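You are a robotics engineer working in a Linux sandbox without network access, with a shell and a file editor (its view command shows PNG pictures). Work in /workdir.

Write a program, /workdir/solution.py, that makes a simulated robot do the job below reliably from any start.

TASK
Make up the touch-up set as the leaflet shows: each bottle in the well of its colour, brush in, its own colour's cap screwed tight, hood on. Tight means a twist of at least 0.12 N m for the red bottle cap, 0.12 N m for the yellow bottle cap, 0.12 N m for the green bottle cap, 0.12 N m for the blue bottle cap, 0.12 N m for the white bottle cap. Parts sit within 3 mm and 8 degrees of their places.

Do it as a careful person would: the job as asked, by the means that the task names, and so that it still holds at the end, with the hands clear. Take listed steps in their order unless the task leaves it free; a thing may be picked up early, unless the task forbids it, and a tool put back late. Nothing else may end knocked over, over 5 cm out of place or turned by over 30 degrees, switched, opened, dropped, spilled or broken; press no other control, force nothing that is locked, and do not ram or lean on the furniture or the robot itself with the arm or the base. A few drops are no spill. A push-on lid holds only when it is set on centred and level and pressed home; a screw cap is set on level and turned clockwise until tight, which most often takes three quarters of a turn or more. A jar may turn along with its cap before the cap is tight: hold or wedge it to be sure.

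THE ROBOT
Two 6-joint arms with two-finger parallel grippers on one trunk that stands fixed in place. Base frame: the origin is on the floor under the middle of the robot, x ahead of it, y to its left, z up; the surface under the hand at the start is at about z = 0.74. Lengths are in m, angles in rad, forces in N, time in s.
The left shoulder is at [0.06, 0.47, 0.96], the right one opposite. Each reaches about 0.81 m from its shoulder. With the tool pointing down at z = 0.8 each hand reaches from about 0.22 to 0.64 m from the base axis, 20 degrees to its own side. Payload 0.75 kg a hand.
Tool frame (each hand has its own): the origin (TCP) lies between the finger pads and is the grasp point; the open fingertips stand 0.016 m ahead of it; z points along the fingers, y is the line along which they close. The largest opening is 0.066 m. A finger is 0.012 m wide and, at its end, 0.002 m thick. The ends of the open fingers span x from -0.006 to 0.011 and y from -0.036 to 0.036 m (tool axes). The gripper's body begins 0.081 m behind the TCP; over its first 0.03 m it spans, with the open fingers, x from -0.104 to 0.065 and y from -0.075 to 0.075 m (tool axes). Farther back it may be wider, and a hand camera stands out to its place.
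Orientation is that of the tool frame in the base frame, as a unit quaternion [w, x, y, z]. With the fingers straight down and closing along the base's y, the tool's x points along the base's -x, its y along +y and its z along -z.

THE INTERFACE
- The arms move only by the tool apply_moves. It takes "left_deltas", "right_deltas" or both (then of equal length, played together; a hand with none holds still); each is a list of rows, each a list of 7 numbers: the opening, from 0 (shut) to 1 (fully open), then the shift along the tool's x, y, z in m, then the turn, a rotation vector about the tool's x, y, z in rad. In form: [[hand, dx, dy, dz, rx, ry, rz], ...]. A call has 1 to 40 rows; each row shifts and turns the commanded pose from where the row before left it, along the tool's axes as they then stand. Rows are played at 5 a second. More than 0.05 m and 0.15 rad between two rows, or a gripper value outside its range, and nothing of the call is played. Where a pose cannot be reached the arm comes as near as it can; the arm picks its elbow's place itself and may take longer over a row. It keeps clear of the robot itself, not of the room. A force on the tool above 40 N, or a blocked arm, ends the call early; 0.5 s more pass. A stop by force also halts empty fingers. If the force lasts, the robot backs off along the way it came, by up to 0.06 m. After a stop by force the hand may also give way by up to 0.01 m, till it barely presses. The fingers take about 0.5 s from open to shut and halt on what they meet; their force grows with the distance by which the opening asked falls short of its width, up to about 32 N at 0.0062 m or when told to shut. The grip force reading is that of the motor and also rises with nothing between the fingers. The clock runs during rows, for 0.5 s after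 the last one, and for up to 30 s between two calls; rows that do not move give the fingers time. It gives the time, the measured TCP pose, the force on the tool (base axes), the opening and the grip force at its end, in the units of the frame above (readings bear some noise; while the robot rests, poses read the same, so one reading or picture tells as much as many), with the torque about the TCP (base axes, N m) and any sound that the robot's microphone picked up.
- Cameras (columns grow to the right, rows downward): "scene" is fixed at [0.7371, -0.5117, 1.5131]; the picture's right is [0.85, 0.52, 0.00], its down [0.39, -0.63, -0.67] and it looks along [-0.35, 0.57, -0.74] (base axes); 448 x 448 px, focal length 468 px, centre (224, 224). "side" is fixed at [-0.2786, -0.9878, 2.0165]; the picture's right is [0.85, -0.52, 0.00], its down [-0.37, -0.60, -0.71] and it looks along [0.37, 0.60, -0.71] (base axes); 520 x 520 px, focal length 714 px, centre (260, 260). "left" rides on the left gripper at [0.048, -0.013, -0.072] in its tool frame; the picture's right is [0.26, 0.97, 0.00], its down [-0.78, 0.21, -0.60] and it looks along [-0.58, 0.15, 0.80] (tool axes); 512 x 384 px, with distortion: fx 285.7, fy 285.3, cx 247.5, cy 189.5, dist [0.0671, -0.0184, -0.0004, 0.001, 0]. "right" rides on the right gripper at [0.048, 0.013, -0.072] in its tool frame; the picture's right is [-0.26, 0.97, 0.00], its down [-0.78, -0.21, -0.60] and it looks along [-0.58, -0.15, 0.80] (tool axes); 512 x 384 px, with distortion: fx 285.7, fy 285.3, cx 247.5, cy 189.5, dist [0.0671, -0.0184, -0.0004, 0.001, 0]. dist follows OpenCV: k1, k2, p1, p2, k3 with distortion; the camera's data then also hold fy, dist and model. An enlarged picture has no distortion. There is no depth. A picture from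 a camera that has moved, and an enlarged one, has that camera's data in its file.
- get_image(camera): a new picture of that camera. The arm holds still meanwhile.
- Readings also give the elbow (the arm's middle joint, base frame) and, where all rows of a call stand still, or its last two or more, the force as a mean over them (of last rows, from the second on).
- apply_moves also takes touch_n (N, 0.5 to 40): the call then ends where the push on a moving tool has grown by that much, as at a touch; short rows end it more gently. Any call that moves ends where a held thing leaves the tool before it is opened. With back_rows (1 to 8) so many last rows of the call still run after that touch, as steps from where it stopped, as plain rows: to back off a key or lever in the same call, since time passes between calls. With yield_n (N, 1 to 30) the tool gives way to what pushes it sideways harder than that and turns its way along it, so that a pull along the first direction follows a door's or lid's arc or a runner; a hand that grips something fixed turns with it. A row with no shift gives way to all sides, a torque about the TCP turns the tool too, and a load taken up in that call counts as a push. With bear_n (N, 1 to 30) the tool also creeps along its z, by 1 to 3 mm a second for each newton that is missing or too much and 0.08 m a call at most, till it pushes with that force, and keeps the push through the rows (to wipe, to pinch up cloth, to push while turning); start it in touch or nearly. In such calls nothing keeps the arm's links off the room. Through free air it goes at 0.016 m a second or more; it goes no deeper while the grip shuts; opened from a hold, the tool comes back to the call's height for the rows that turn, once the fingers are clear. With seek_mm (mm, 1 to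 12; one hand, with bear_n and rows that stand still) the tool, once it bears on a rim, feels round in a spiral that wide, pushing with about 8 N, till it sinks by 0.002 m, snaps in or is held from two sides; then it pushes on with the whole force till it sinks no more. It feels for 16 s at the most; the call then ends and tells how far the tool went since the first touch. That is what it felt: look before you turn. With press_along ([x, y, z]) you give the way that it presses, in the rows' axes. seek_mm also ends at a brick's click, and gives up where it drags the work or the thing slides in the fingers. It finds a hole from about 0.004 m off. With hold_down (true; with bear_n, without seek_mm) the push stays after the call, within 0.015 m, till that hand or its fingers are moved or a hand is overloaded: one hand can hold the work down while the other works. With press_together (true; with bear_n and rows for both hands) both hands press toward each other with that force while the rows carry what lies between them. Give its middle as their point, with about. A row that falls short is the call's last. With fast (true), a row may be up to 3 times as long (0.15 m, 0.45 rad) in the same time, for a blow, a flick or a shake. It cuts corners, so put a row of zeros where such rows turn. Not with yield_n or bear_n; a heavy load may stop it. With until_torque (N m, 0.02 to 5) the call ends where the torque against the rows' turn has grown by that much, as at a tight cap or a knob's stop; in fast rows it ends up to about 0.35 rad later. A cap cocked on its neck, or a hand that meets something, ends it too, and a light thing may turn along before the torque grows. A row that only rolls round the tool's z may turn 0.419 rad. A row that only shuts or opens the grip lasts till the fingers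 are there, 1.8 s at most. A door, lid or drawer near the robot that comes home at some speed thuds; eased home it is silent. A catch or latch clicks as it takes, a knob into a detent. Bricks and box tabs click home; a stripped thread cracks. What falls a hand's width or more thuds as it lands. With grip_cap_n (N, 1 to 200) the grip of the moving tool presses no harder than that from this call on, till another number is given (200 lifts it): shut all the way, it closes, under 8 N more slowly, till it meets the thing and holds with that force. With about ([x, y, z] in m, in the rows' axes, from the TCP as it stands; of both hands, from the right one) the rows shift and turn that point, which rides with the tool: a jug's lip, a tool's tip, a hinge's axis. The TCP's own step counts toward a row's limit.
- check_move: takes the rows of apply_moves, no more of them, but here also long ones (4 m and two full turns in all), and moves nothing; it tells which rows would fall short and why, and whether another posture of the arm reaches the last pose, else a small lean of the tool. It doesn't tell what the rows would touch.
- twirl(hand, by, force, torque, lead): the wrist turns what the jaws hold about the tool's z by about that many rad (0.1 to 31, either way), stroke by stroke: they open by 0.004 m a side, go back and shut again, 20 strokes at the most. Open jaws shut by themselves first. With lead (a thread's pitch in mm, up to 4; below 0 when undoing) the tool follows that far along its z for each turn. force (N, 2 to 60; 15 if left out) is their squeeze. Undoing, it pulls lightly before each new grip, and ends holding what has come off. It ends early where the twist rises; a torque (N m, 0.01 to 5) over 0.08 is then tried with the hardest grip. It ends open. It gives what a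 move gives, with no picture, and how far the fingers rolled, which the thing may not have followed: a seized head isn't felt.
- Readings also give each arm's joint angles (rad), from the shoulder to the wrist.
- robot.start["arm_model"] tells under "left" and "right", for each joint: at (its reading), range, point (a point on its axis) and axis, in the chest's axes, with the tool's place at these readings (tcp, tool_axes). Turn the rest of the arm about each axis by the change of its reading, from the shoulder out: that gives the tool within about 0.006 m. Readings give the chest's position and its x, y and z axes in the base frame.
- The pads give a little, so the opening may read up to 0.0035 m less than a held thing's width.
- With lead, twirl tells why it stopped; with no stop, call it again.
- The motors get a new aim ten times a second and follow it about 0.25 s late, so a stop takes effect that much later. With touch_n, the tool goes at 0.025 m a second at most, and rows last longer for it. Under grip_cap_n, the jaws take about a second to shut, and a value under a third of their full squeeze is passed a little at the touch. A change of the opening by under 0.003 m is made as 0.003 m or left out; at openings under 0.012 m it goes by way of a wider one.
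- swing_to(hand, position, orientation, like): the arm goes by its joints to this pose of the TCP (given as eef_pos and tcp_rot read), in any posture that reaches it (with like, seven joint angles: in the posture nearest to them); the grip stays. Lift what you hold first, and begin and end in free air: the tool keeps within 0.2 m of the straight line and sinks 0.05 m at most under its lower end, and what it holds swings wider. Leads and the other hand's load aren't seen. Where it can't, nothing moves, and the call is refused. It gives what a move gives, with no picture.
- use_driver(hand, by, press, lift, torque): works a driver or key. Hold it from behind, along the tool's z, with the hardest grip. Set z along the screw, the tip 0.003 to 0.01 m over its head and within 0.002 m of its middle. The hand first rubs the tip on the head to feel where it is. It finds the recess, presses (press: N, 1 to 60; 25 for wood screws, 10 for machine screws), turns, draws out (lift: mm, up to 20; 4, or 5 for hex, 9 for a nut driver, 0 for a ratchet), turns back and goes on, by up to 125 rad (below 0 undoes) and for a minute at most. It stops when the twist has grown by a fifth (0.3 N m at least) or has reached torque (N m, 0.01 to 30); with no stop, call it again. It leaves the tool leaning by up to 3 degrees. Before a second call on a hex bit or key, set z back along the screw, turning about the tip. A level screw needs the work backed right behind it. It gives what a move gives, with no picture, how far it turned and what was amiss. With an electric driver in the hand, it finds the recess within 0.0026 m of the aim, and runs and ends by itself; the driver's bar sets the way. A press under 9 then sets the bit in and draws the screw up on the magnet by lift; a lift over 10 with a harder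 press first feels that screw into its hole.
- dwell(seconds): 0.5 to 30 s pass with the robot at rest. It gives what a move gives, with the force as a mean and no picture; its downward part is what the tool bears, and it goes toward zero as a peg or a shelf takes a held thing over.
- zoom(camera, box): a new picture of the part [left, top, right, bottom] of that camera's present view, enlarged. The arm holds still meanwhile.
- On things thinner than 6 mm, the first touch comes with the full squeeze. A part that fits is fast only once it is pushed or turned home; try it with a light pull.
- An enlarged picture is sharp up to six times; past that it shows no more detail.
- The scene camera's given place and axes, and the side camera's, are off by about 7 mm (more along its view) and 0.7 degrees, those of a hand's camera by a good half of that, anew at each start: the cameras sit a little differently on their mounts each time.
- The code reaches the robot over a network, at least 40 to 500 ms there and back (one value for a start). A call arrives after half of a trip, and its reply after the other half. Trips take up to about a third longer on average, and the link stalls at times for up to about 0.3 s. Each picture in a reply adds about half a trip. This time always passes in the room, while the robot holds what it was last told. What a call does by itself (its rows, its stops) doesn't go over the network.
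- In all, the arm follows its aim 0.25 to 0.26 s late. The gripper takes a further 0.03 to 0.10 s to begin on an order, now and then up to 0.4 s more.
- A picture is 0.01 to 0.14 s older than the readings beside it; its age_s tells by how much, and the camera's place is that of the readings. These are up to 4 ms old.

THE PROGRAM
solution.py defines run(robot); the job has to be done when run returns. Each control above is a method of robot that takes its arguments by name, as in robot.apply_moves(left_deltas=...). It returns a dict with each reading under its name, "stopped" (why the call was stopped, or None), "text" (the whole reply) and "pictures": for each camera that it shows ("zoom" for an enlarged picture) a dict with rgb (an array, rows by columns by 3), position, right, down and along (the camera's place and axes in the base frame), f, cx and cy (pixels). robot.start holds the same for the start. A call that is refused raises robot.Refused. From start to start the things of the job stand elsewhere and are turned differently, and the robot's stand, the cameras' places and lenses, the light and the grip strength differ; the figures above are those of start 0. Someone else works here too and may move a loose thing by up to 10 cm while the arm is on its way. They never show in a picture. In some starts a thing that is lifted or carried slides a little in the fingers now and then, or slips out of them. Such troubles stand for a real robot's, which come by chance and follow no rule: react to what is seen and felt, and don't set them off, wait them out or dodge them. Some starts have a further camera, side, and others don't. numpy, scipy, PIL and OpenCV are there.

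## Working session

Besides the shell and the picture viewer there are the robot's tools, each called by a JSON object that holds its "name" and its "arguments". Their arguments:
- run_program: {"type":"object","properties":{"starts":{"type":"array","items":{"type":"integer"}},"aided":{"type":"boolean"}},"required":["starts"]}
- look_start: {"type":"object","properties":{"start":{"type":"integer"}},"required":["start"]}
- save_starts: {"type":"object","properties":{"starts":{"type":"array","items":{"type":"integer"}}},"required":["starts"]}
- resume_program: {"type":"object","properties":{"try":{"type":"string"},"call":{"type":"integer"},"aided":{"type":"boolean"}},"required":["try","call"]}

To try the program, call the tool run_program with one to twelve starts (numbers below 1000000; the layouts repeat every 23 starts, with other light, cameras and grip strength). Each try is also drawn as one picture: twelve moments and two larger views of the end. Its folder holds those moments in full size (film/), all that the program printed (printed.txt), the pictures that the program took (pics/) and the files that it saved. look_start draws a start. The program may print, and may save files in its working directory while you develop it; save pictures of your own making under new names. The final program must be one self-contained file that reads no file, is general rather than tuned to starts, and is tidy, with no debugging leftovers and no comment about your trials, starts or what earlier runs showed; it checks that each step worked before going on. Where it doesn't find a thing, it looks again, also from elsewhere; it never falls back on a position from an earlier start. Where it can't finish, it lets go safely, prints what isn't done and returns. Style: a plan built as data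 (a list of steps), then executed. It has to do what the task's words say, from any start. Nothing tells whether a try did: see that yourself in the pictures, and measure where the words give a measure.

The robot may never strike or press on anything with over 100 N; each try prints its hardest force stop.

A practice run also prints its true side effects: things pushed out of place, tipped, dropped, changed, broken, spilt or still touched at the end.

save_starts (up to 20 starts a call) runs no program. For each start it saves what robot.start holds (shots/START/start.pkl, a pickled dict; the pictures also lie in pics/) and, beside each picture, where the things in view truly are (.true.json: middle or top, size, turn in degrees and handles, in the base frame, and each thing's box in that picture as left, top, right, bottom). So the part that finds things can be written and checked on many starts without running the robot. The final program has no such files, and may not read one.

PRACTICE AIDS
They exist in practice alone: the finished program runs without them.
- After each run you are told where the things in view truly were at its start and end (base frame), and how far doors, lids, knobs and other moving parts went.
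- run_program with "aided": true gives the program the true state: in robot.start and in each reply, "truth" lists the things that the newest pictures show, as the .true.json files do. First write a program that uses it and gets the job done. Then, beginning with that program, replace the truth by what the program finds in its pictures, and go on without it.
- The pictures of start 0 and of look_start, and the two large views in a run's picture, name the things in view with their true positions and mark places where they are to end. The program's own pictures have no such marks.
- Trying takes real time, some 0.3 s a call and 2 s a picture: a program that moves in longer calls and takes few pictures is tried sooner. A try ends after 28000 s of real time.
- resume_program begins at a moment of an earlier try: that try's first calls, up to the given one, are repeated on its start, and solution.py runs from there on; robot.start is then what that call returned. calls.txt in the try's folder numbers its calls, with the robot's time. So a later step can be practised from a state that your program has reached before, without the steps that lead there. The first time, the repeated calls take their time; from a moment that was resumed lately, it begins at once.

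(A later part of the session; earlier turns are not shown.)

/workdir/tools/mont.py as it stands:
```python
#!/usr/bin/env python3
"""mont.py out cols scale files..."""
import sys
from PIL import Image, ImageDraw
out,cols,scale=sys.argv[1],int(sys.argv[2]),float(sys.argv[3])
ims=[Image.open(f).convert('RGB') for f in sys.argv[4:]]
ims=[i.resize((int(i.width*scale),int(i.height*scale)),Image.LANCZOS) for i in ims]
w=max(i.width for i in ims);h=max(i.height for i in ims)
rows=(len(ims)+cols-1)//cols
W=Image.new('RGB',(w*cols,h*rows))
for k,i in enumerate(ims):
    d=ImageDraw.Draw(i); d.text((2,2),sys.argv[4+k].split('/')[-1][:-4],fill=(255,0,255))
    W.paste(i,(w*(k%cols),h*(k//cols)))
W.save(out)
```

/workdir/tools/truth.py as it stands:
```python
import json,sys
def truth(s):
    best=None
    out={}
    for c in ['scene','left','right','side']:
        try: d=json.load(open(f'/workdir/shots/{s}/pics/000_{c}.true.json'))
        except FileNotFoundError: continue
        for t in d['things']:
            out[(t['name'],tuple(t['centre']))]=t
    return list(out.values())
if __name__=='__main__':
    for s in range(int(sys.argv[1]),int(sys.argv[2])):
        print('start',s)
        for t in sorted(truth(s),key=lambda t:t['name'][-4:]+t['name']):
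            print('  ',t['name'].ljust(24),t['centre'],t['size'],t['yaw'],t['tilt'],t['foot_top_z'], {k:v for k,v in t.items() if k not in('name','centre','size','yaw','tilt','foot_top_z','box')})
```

View /workdir/view/a.png

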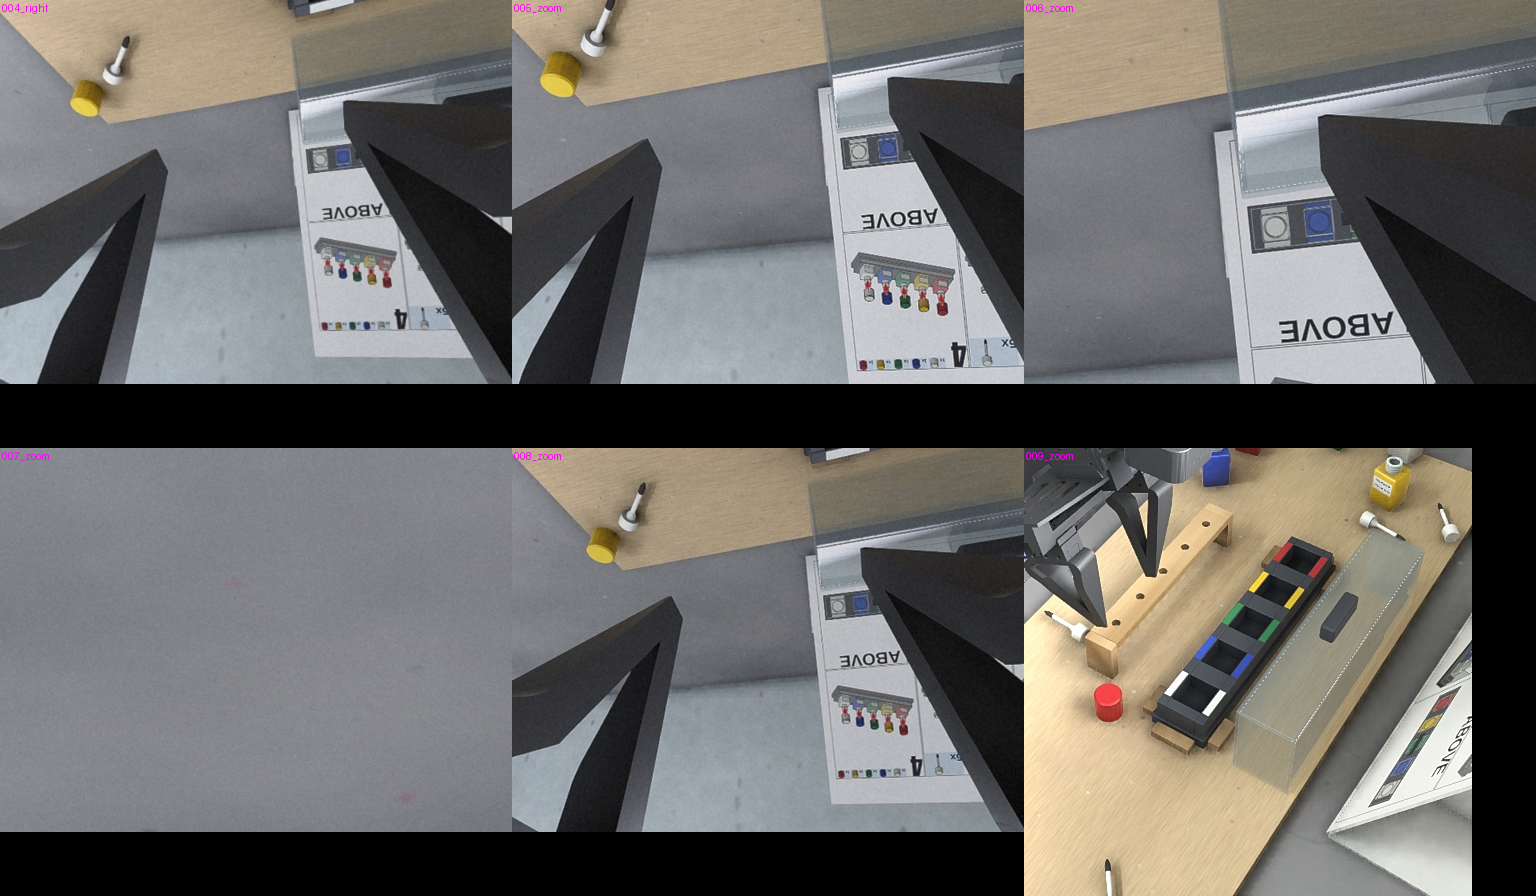

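```bash
cd /workdir; cat > solution.py <<'E'
import numpy as np, time, os, sys
from scipy.spatial.transform import Rotation as Rot
def R(q): return Rot.from_quat([q[1],q[2],q[3],q[0]]).as_matrix()
def Q(M):
    q=Rot.from_matrix(M).as_quat(); return [float(q[3]),float(q[0]),float(q[1]),float(q[2])]
DOWN=np.diag([-1.,1,-1])
def rz(a): return Rot.from_euler('z',a,degrees=True).as_matrix()
def ry(a): return Rot.from_euler('y',a,degrees=True).as_matrix()
def run(robot):
    robot.swing_to(hand='right',position=[0.3,-0.3,1.05],orientation=Q(DOWN))
    for b in ([300,50,450,220],[255,60,345,150],[320,90,410,180],[360,110,450,200],[255,120,345,210],[320,160,410,250]):
        robot.zoom(camera='scene',box=b)
E
```

```text
(no output)
```

{"name": "run_program", "arguments": {"starts": [11]}}

```text
start 11: the program crashed; ended at 2 s after 2 calls; force stops 0; side effects: none; picture: runs/004_start11/film.png
truly, at the start (base frame, m): red touch-up bottle middle [0.519, 0.224, 0.78], turned -41.0 degrees; brush insert middle [0.323, 0.414, 0.767], turned -165.0 degrees; yellow touch-up bottle middle [0.465, 0.22, 0.78], turned 10.0 degrees; brush insert middle [0.523, 0.331, 0.76], turned -155.0 degrees; green touch-up bottle middle [0.541, 0.378, 0.78], turned -128.0 degrees; brush insert middle [0.427, 0.361, 0.76], turned -95.0 degrees; blue touch-up bottle middle [0.417, 0.008, 0.78], turned -100.0 degrees; brush insert middle [0.318, -0.199, 0.76], turned -73.0 degrees; white touch-up bottle middle [0.467, 0.265, 0.78], turned -91.0 degrees; brush insert middle [0.308, 0.254, 0.76], turned 24.0 degrees; clear hood middle [0.57, 0.03, 0.801], turned -90.0 degrees; red bottle cap middle [0.533, -0.313, 0.765], turned 71.0 degrees; yellow bottle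 cap middle [0.56, -0.138, 0.765], turned -50.0 degrees; green bottle cap middle [0.579, -0.227, 0.765], turned -62.0 degrees; blue bottle cap middle [0.415, -0.315, 0.765], turned -76.0 degrees; white bottle cap middle [0.351, 0.033, 0.765], turned -141.0 degrees
truly, at the end (base frame, m): red touch-up bottle middle [0.519, 0.224, 0.78], turned -41.0 degrees; brush insert middle [0.323, 0.414, 0.767], turned -165.0 degrees; yellow touch-up bottle middle [0.465, 0.22, 0.78], turned 10.0 degrees; brush insert middle [0.523, 0.331, 0.76], turned -155.0 degrees; green touch-up bottle middle [0.541, 0.378, 0.78], turned -128.0 degrees; brush insert middle [0.427, 0.361, 0.76], turned -95.0 degrees; blue touch-up bottle middle [0.417, 0.008, 0.78], turned -100.0 degrees; brush insert middle [0.318, -0.199, 0.76], turned -73.0 degrees; white touch-up bottle middle [0.467, 0.265, 0.78], turned -91.0 degrees; brush insert middle [0.308, 0.254, 0.76], turned 24.0 degrees; clear hood middle [0.57, 0.03, 0.801], turned -90.0 degrees; red bottle cap middle [0.533, -0.313, 0.765], turned 71.0 degrees; yellow bottle cap middle [0.56, -0.138, 0.765], turned -50.0 degrees; green bottle cap middle [0.579, -0.227, 0.765], turned -62.0 degrees; blue bottle cap middle [0.415, -0.315, 0.765], turned -76.0 degrees; white bottle cap middle [0.351, 0.033, 0.765], turned -141.0 degrees
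Traceback (most recent call last):
  File "solution.py", line 12, in run
    robot.zoom(camera='scene',box=b)
    ~~~~~~~~~~^^^^^^^^^^^^^^^^^^^^^^
Refused: 450 is not a number from 0 to 448
```

```bash
cd /workdir; python3 - <<'E'
s=open('solution.py').read()
s=s.replace("([300,50,450,220],[255,60,345,150],[320,90,410,180],[360,110,450,200],[255,120,345,210],[320,160,410,250])","([240,65,440,265],[255,75,335,155],[310,100,390,180],[345,120,425,200],[245,130,325,210],[305,170,385,250])")
open('solution.py','w').write(s)
E
```

```text
(no output)
```

{"name": "run_program", "arguments": {"starts": [11]}}

```text
start 11: the program ran to its end; ended at 5 s after 7 calls; force stops 0; side effects: none; picture: runs/005_start11/film.png
truly, at the start (base frame, m): red touch-up bottle middle [0.519, 0.224, 0.78], turned -41.0 degrees; brush insert middle [0.323, 0.414, 0.767], turned -165.0 degrees; yellow touch-up bottle middle [0.465, 0.22, 0.78], turned 10.0 degrees; brush insert middle [0.523, 0.331, 0.76], turned -155.0 degrees; green touch-up bottle middle [0.541, 0.378, 0.78], turned -128.0 degrees; brush insert middle [0.427, 0.361, 0.76], turned -95.0 degrees; blue touch-up bottle middle [0.417, 0.008, 0.78], turned -100.0 degrees; brush insert middle [0.318, -0.199, 0.76], turned -73.0 degrees; white touch-up bottle middle [0.467, 0.265, 0.78], turned -91.0 degrees; brush insert middle [0.308, 0.254, 0.76], turned 24.0 degrees; clear hood middle [0.57, 0.03, 0.801], turned -90.0 degrees; red bottle cap middle [0.533, -0.313, 0.765], turned 71.0 degrees; yellow bottle cap middle [0.56, -0.138, 0.765], turned -50.0 degrees; green bottle cap middle [0.579, -0.227, 0.765], turned -62.0 degrees; blue bottle cap middle [0.415, -0.315, 0.765], turned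 -76.0 degrees; white bottle cap middle [0.351, 0.033, 0.765], turned -141.0 degrees
truly, at the end (base frame, m): red touch-up bottle middle [0.519, 0.224, 0.78], turned -41.0 degrees; brush insert middle [0.323, 0.414, 0.767], turned -165.0 degrees; yellow touch-up bottle middle [0.465, 0.22, 0.78], turned 10.0 degrees; brush insert middle [0.523, 0.331, 0.76], turned -155.0 degrees; green touch-up bottle middle [0.541, 0.378, 0.78], turned -128.0 degrees; brush insert middle [0.427, 0.361, 0.76], turned -95.0 degrees; blue touch-up bottle middle [0.417, 0.008, 0.78], turned -100.0 degrees; brush insert middle [0.318, -0.199, 0.76], turned -73.0 degrees; white touch-up bottle middle [0.467, 0.265, 0.78], turned -91.0 degrees; brush insert middle [0.308, 0.254, 0.76], turned 24.0 degrees; clear hood middle [0.57, 0.03, 0.801], turned -90.0 degrees; red bottle cap middle [0.533, -0.313, 0.765], turned 71.0 degrees; yellow bottle cap middle [0.56, -0.138, 0.765], turned -50.0 degrees; green bottle cap middle [0.579, -0.227, 0.765], turned -62.0 degrees; blue bottle cap middle [0.415, -0.315, 0.765], turned -76.0 degrees; white bottle cap middle [0.351, 0.033, 0.765], turned -141.0 degrees
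```

```bash
cd /workdir; tools/mont.py view/a.png 3 1.15 $(ls runs/005_start11/pics/*zoom.png)
```

```text
(no output)
```

View /workdir/view/a.png

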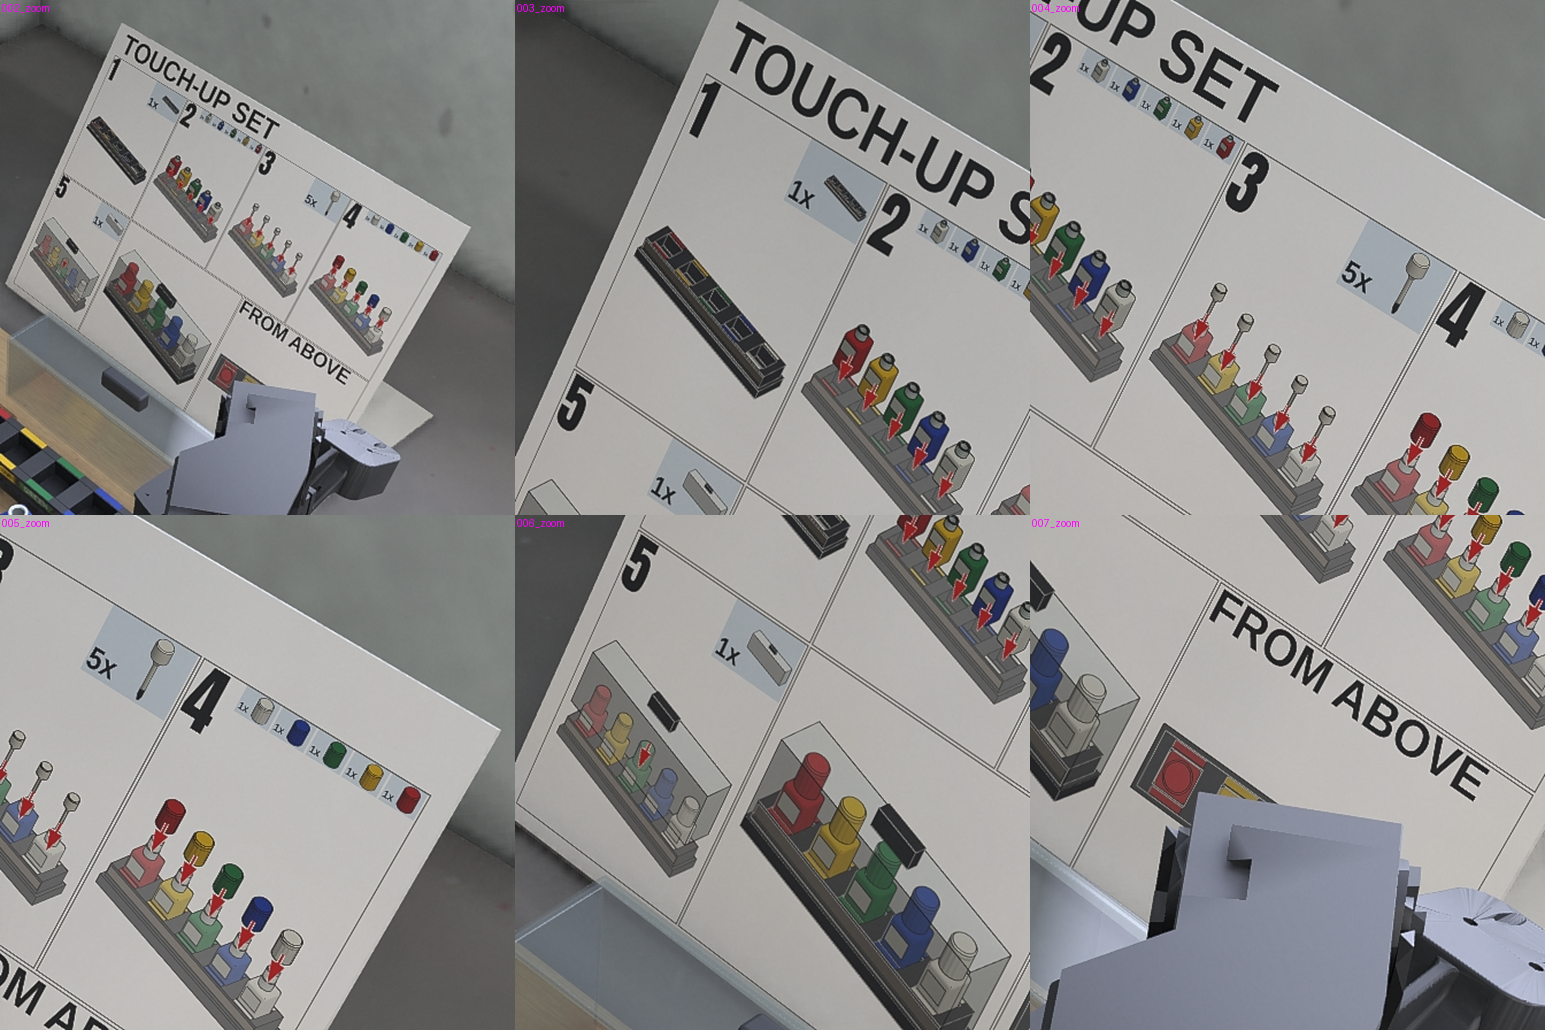

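```bash
cd /workdir
cat > solution.py <<'E'
import numpy as np, time, os, sys
from scipy.spatial.transform import Rotation as Rot
np.set_printoptions(precision=4,suppress=True,linewidth=200)
def R(q): return Rot.from_quat([q[1],q[2],q[3],q[0]]).as_matrix()
def Q(M):
    q=Rot.from_matrix(M).as_quat(); return [float(q[3]),float(q[0]),float(q[1]),float(q[2])]
DOWN=np.diag([-1.,1,-1])
def rz(a): return Rot.from_euler('z',a,degrees=True).as_matrix()
def ry(a): return Rot.from_euler('y',a,degrees=True).as_matrix()
def run(robot):
    def show(tag,r):
        print(tag.ljust(14),r['t'],r['stopped'],np.array(r['right_eef_pos']),np.degrees(Rot.from_matrix(R(r['right_tcp_rot'])@DOWN.T).as_rotvec()).round(2),r['right_joint angles'],r['right_contact_force'],r['right_wrist_torque'])
    def mv(tag,rows,**k):
        t=time.time(); r=robot.apply_moves(right_deltas=rows,**k); show(tag,r); return r
    show('start',robot.start)
    show('swing',robot.swing_to(hand='right',position=[0.42,-0.12,0.92],orientation=Q(DOWN)))
    show('dwell',robot.dwell(seconds=1))
    for i in range(2): mv('zero',[[1,0,0,0,0,0,0]])
    for i in range(8): mv('+x 2mm',[[1,-0.002,0,0,0,0,0]])
    for i in range(8): mv('-x 2mm',[[1,0.002,0,0,0,0,0]])
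    for i in range(8): mv('+y 2mm',[[1,0,0.002,0,0,0,0]])
    for i in range(8): mv('-y 2mm',[[1,0,-0.002,0,0,0,0]])
    for i in range(8): mv('+z 3mm',[[1,0,0,-0.003,0,0,0]])
    for i in range(8): mv('-z 3mm',[[1,0,0,0.003,0,0,0]])
    for i in range(5): mv('rz .02',[[1,0,0,0,0,0,0.02]])
    for i in range(5): mv('-rz .02',[[1,0,0,0,0,0,-0.02]])
    for i in range(5): mv('ry .02',[[1,0,0,0,0,0.02,0]])
    for i in range(5): mv('-ry .02',[[1,0,0,0,0,-0.02,0]])
    mv('+y 10cm',[[1,0,0.02,0,0,0,0]]*5)
    show('dwell',robot.dwell(seconds=1))
    r=mv('-y 10cm',[[1,0,-0.02,0,0,0,0]]*5)
    show('dwell',robot.dwell(seconds=1))
    print(r['text'])
E
```

```text
(no output)
```

{"name": "run_program", "arguments": {"starts": [3,10]}}

```text
start 3: the program ran to its end; ended at 73 s after 76 calls; force stops 0; side effects: none; picture: runs/006_start3/film.png
truly, at the start (base frame, m): red touch-up bottle middle [0.336, 0.391, 0.78], turned 9.0 degrees; brush insert middle [0.58, 0.388, 0.76], turned 38.0 degrees; yellow touch-up bottle middle [0.511, 0.391, 0.78], turned -14.0 degrees; brush insert middle [0.324, 0.047, 0.76], turned 86.0 degrees; green touch-up bottle middle [0.417, 0.455, 0.78], turned 168.0 degrees; brush insert middle [0.523, -0.157, 0.76], turned 40.0 degrees; blue touch-up bottle middle [0.33, 0.319, 0.78], turned 131.0 degrees; brush insert middle [0.33, -0.197, 0.76], turned -155.0 degrees; white touch-up bottle middle [0.494, 0.477, 0.78], turned -16.0 degrees; brush insert middle [0.53, 0.34, 0.76], turned -100.0 degrees; clear hood middle [0.57, 0.13, 0.801], turned -90.0 degrees; red bottle cap middle [0.418, -0.011, 0.765], turned 168.0 degrees; yellow bottle cap middle [0.554, -0.213, 0.765], turned 101.0 degrees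; green bottle cap middle [0.287, -0.055, 0.765], turned 37.0 degrees; blue bottle cap middle [0.389, -0.218, 0.765], turned 110.0 degrees; white bottle cap middle [0.32, -0.145, 0.765], turned 152.0 degrees
truly, at the end (base frame, m): red touch-up bottle middle [0.336, 0.391, 0.78], turned 9.0 degrees; brush insert middle [0.58, 0.388, 0.76], turned 38.0 degrees; yellow touch-up bottle middle [0.511, 0.391, 0.78], turned -14.0 degrees; brush insert middle [0.324, 0.047, 0.76], turned 86.0 degrees; green touch-up bottle middle [0.417, 0.455, 0.78], turned 168.0 degrees; brush insert middle [0.523, -0.157, 0.76], turned 40.0 degrees; blue touch-up bottle middle [0.33, 0.319, 0.78], turned 131.0 degrees; brush insert middle [0.33, -0.197, 0.76], turned -155.0 degrees; white touch-up bottle middle [0.494, 0.477, 0.78], turned -16.0 degrees; brush insert middle [0.53, 0.34, 0.76], turned -100.0 degrees; clear hood middle [0.57, 0.13, 0.801], turned -90.0 degrees; red bottle cap middle [0.418, -0.011, 0.765], turned 168.0 degrees; yellow bottle cap middle [0.554, -0.213, 0.765], turned 101.0 degrees; green bottle cap middle [0.287, -0.055, 0.765], turned 37.0 degrees; blue bottle cap middle [0.389, -0.218, 0.765], turned 110.0 degrees; white bottle cap middle [0.32, -0.145, 0.765], turned 152.0 degrees
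ne [ 0.4181 -0.1213  0.9125] [-0.69  5.04 -0.11] [0.752, 0.609, 0.0, 1.166, 0.052, 1.438, 0.745] [-7.4, -6.9, -0.8] [0.09, -0.13, 0.0]
ry .02         61.6 None [ 0.4175 -0.1216  0.9129] [-0.57  6.07 -0.11] [0.747, 0.614, 0.0, 1.154, 0.066, 1.457, 0.738] [-6.2, -5.6, -1.1] [0.08, -0.16, -0.05]
-ry .02        62.5 None [ 0.4187 -0.121   0.9128] [-0.69  5.5  -0.11] [0.749, 0.616, 0.0, 1.154, 0.058, 1.452, 0.742] [3.2, 1.1, 1.1] [-0.08, 0.13, 0.0]
-ry .02        63.4 None [ 0.4198 -0.1205  0.9098] [-0.92  4.59  0.  ] [0.754, 0.616, 0.0, 1.162, 0.045, 1.433, 0.747] [3.5, 3.5, 0.8] [-0.07, 0.12, 0.01]
-ry .02        64.3 None [ 0.4189 -0.1209  0.9029] [-1.26  4.01 -0.11] [0.759, 0.616, 0.0, 1.185, 0.031, 1.408, 0.754] [6.9, 5.5, 1.0] [-0.03, 0.13, -0.01]
-ry .02        65.2 None [ 0.4193 -0.1222  0.8987] [-1.95  3.33  0.  ] [0.763, 0.616, 0.0, 1.201, 0.016, 1.391, 0.759] [7.5, 6.5, 0.3] [-0.02, 0.17, -0.02]
-ry .02        66.1 None [ 0.4189 -0.1221  0.897 ] [-1.95  2.29 -0.11] [0.768, 0.607, 0.0, 1.22, 0.005, 1.367, 0.766] [7.3, 6.8, -0.6] [-0.04, 0.11, -0.01]
+y 10cm        67.8 None [ 0.4185 -0.0229  0.9117] [-0.8   0.69  0.11] [0.894, 0.944, 0.0, 0.548, 0.002, 1.669, 0.892] [-8.1, -9.2, -2.1] [0.03, -0.06, 0.03]
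dwell          69.4 None [ 0.419  -0.0223  0.9119] [-0.8   0.69  0.  ] [0.895, 0.949, 0.0, 0.538, 0.002, 1.674, 0.894] [-7.9, -9.6, -1.3] [0.1, -0.1, 0.02]
-y 10cm        71.1 None [ 0.4174 -0.1187  0.8974] [-1.83  2.06 -0.23] [0.777, 0.609, 0.0, 1.215, 0.002, 1.368, 0.778] [7.4, 7.3, -0.4] [-0.05, 0.16, -0.06]
dwell          72.8 None [ 0.4167 -0.1196  0.8969] [-2.06  2.06 -0.11] [0.777, 0.606, 0.0, 1.222, 0.002, 1.365, 0.777] [6.3, 6.9, -0.9] [-0.06, 0.15, -0.04]
t: 71.1
left_eef_pos: [0.4169, 0.3683, 1.0033]
left_tcp_rot: [-0.005, 0.0, 1.0, -0.001]
left_contact_force: [-0.2, 0.9, 0.1]
left_wrist_torque: [0.01, 0.01, -0.03]
left_finger_gap: 0.066
left_gripper_force: 0.0
left_joint angles: [0.276, 0.061, 0.0, 1.684, 0.005, 1.405, 0.274]
left_elbow: [0.135, 0.4492, 1.2561]
right_eef_pos: [0.4174, -0.1187, 0.8974]
right_tcp_rot: [-0.018, 0.002, 1.0, -0.016]
right_contact_force: [7.4, 7.3, -0.4]
right_wrist_torque: [-0.05, 0.16, -0.06]
right_finger_gap: 0.066
right_gripper_force: 0.0
right_joint angles: [0.777, 0.609, 0.0, 1.215, 0.002, 1.368, 0.778]
right_elbow: [0.2169, -0.316, 1.1719]
right joints allow a turn about the tool's z of: [2.269, -3.84]
chest position: [0.0001, -0.0001, 0.96]
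chest axes: [[1.0, 0.0, 0.0], [0.0, 1.0, 0.0], [0.0, 0.0, 1.0]]

start 10: the program ran to its end; ended at 74 s after 76 calls; force stops 0; side effects: none; picture: runs/006_start10/film.png
truly, at the start (base frame, m): red touch-up bottle middle [0.292, 0.109, 0.78], turned -14.0 degrees; brush insert middle [0.36, -0.208, 0.76], turned -165.0 degrees; yellow touch-up bottle middle [0.321, 0.162, 0.78], turned -117.0 degrees; brush insert middle [0.393, 0.285, 0.76], turned 131.0 degrees; green touch-up bottle middle [0.306, 0.309, 0.78], turned -75.0 degrees; brush insert middle [0.459, -0.243, 0.76], turned -35.0 degrees; blue touch-up bottle middle [0.395, 0.358, 0.78], turned 118.0 degrees; brush insert middle [0.316, 0.237, 0.76], turned -95.0 degrees; white touch-up bottle middle [0.422, 0.136, 0.78], turned 80.0 degrees; brush insert middle [0.559, 0.209, 0.76], turned 29.0 degrees; clear hood middle [0.57, 0.03, 0.801], turned -90.0 degrees; red bottle cap middle [0.395, -0.158, 0.765], turned 1.0 degrees; yellow bottle cap middle [0.45, -0.284, 0.765], turned 101.0 degrees; green bottle cap middle [0.336, 0.029, 0.765], turned -136.0 degrees; blue bottle cap middle [0.323, -0.278, 0.765], turned -180.0 degrees; white bottle cap middle [0.53, -0.206, 0.765], turned -77.0 degrees
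truly, at the end (base frame, m): red touch-up bottle middle [0.292, 0.109, 0.78], turned -14.0 degrees; brush insert middle [0.36, -0.208, 0.76], turned -165.0 degrees; yellow touch-up bottle middle [0.321, 0.162, 0.78], turned -117.0 degrees; brush insert middle [0.393, 0.285, 0.76], turned 131.0 degrees; green touch-up bottle middle [0.306, 0.309, 0.78], turned -75.0 degrees; brush insert middle [0.459, -0.243, 0.76], turned -35.0 degrees; blue touch-up bottle middle [0.395, 0.358, 0.78], turned 118.0 degrees; brush insert middle [0.316, 0.237, 0.76], turned -95.0 degrees; white touch-up bottle middle [0.422, 0.136, 0.78], turned 80.0 degrees; brush insert middle [0.559, 0.209, 0.76], turned 29.0 degrees; clear hood middle [0.57, 0.03, 0.801], turned -90.0 degrees; red bottle cap middle [0.395, -0.158, 0.765], turned 1.0 degrees; yellow bottle cap middle [0.45, -0.284, 0.765], turned 101.0 degrees; green bottle cap middle [0.336, 0.029, 0.765], turned -136.0 degrees; blue bottle cap middle [0.323, -0.278, 0.765], turned -180.0 degrees; white bottle cap middle [0.53, -0.206, 0.765], turned -77.0 degrees
        61.1 None [ 0.4166 -0.1223  0.9131] [-0.92  5.04  0.11] [0.754, 0.604, 0.0, 1.173, 0.049, 1.44, 0.742] [-7.5, -7.6, -2.2] [0.06, -0.15, 0.01]
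ry .02         62.0 None [ 0.4169 -0.1212  0.9128] [-0.92  6.54  0.11] [0.747, 0.621, 0.0, 1.143, 0.066, 1.47, 0.735] [-7.8, -7.2, -1.8] [0.04, -0.15, -0.05]
-ry .02        62.9 None [ 0.4194 -0.1206  0.9103] [-0.46  5.62  0.11] [0.747, 0.621, 0.0, 1.15, 0.063, 1.45, 0.733] [4.4, 3.9, 2.6] [-0.06, 0.17, 0.03]
-ry .02        63.8 None [ 0.4196 -0.1219  0.905 ] [-1.15  5.04  0.11] [0.75, 0.621, 0.0, 1.169, 0.045, 1.428, 0.74] [6.2, 5.5, 0.5] [-0.05, 0.15, 0.03]
-ry .02        64.7 None [ 0.42   -0.1225  0.9011] [-1.61  4.24  0.  ] [0.756, 0.621, 0.0, 1.183, 0.031, 1.41, 0.749] [7.6, 6.3, 0.8] [-0.07, 0.18, 0.04]
-ry .02        65.8 None [ 0.4199 -0.122   0.8969] [-1.95  3.21 -0.11] [0.763, 0.62, 0.0, 1.199, 0.016, 1.389, 0.761] [8.0, 7.9, -0.3] [-0.08, 0.14, -0.03]
-ry .02        66.7 None [ 0.419  -0.1219  0.8965] [-1.95  2.29  0.  ] [0.77, 0.609, 0.0, 1.216, 0.003, 1.368, 0.77] [9.2, 8.0, -1.1] [-0.06, 0.15, 0.03]
+y 10cm        68.4 None [ 0.4201 -0.0224  0.9121] [-0.69  0.46  0.  ] [0.894, 0.949, 0.0, 0.536, 0.0, 1.672, 0.894] [-9.3, -11.8, -2.1] [0.11, -0.07, 0.02]
dwell          70.1 None [ 0.4201 -0.022   0.9109] [-0.8   0.57  0.  ] [0.894, 0.956, 0.0, 0.527, 0.0, 1.676, 0.894] [-8.7, -11.6, -2.7] [0.17, -0.07, 0.03]
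-y 10cm        71.8 None [ 0.4164 -0.1196  0.8971] [-1.95  2.06 -0.11] [0.777, 0.604, 0.0, 1.223, 0.0, 1.361, 0.778] [8.7, 8.3, -0.5] [-0.05, 0.13, -0.02]
dwell          73.5 None [ 0.4164 -0.1206  0.8969] [-1.95  2.06 -0.11] [0.775, 0.602, 0.0, 1.229, 0.0, 1.361, 0.777] [5.8, 6.5, -1.0] [-0.04, 0.15, -0.01]
t: 71.8
left_eef_pos: [0.3722, 0.1904, 0.9945]
left_tcp_rot: [-0.004, 0.001, 1.0, 0.004]
left_contact_force: [0.5, 0.5, 1.2]
left_wrist_torque: [0.03, 0.01, 0.03]
left_finger_gap: 0.0659
left_gripper_force: 0.0
left_joint angles: [0.731, 0.225, 0.0, 1.494, 0.0, 1.435, 0.73]
left_elbow: [0.153, 0.386, 1.2389]
right_eef_pos: [0.4164, -0.1196, 0.8971]
right_tcp_rot: [-0.018, 0.001, 1.0, -0.017]
right_contact_force: [8.7, 8.3, -0.5]
right_wrist_torque: [-0.05, 0.13, -0.02]
right_finger_gap: 0.0659
right_gripper_force: 0.1
right_joint angles: [0.777, 0.604, 0.0, 1.223, 0.0, 1.361, 0.778]
right_elbow: [0.217, -0.3161, 1.1731]
right joints allow a turn about the tool's z of: [2.269, -3.84]
chest position: [-0.0001, 0.0003, 0.9599]
chest axes: [[1.0, 0.0, 0.0], [0.0, 1.0, 0.0], [0.0, 0.0, 1.0]]
```

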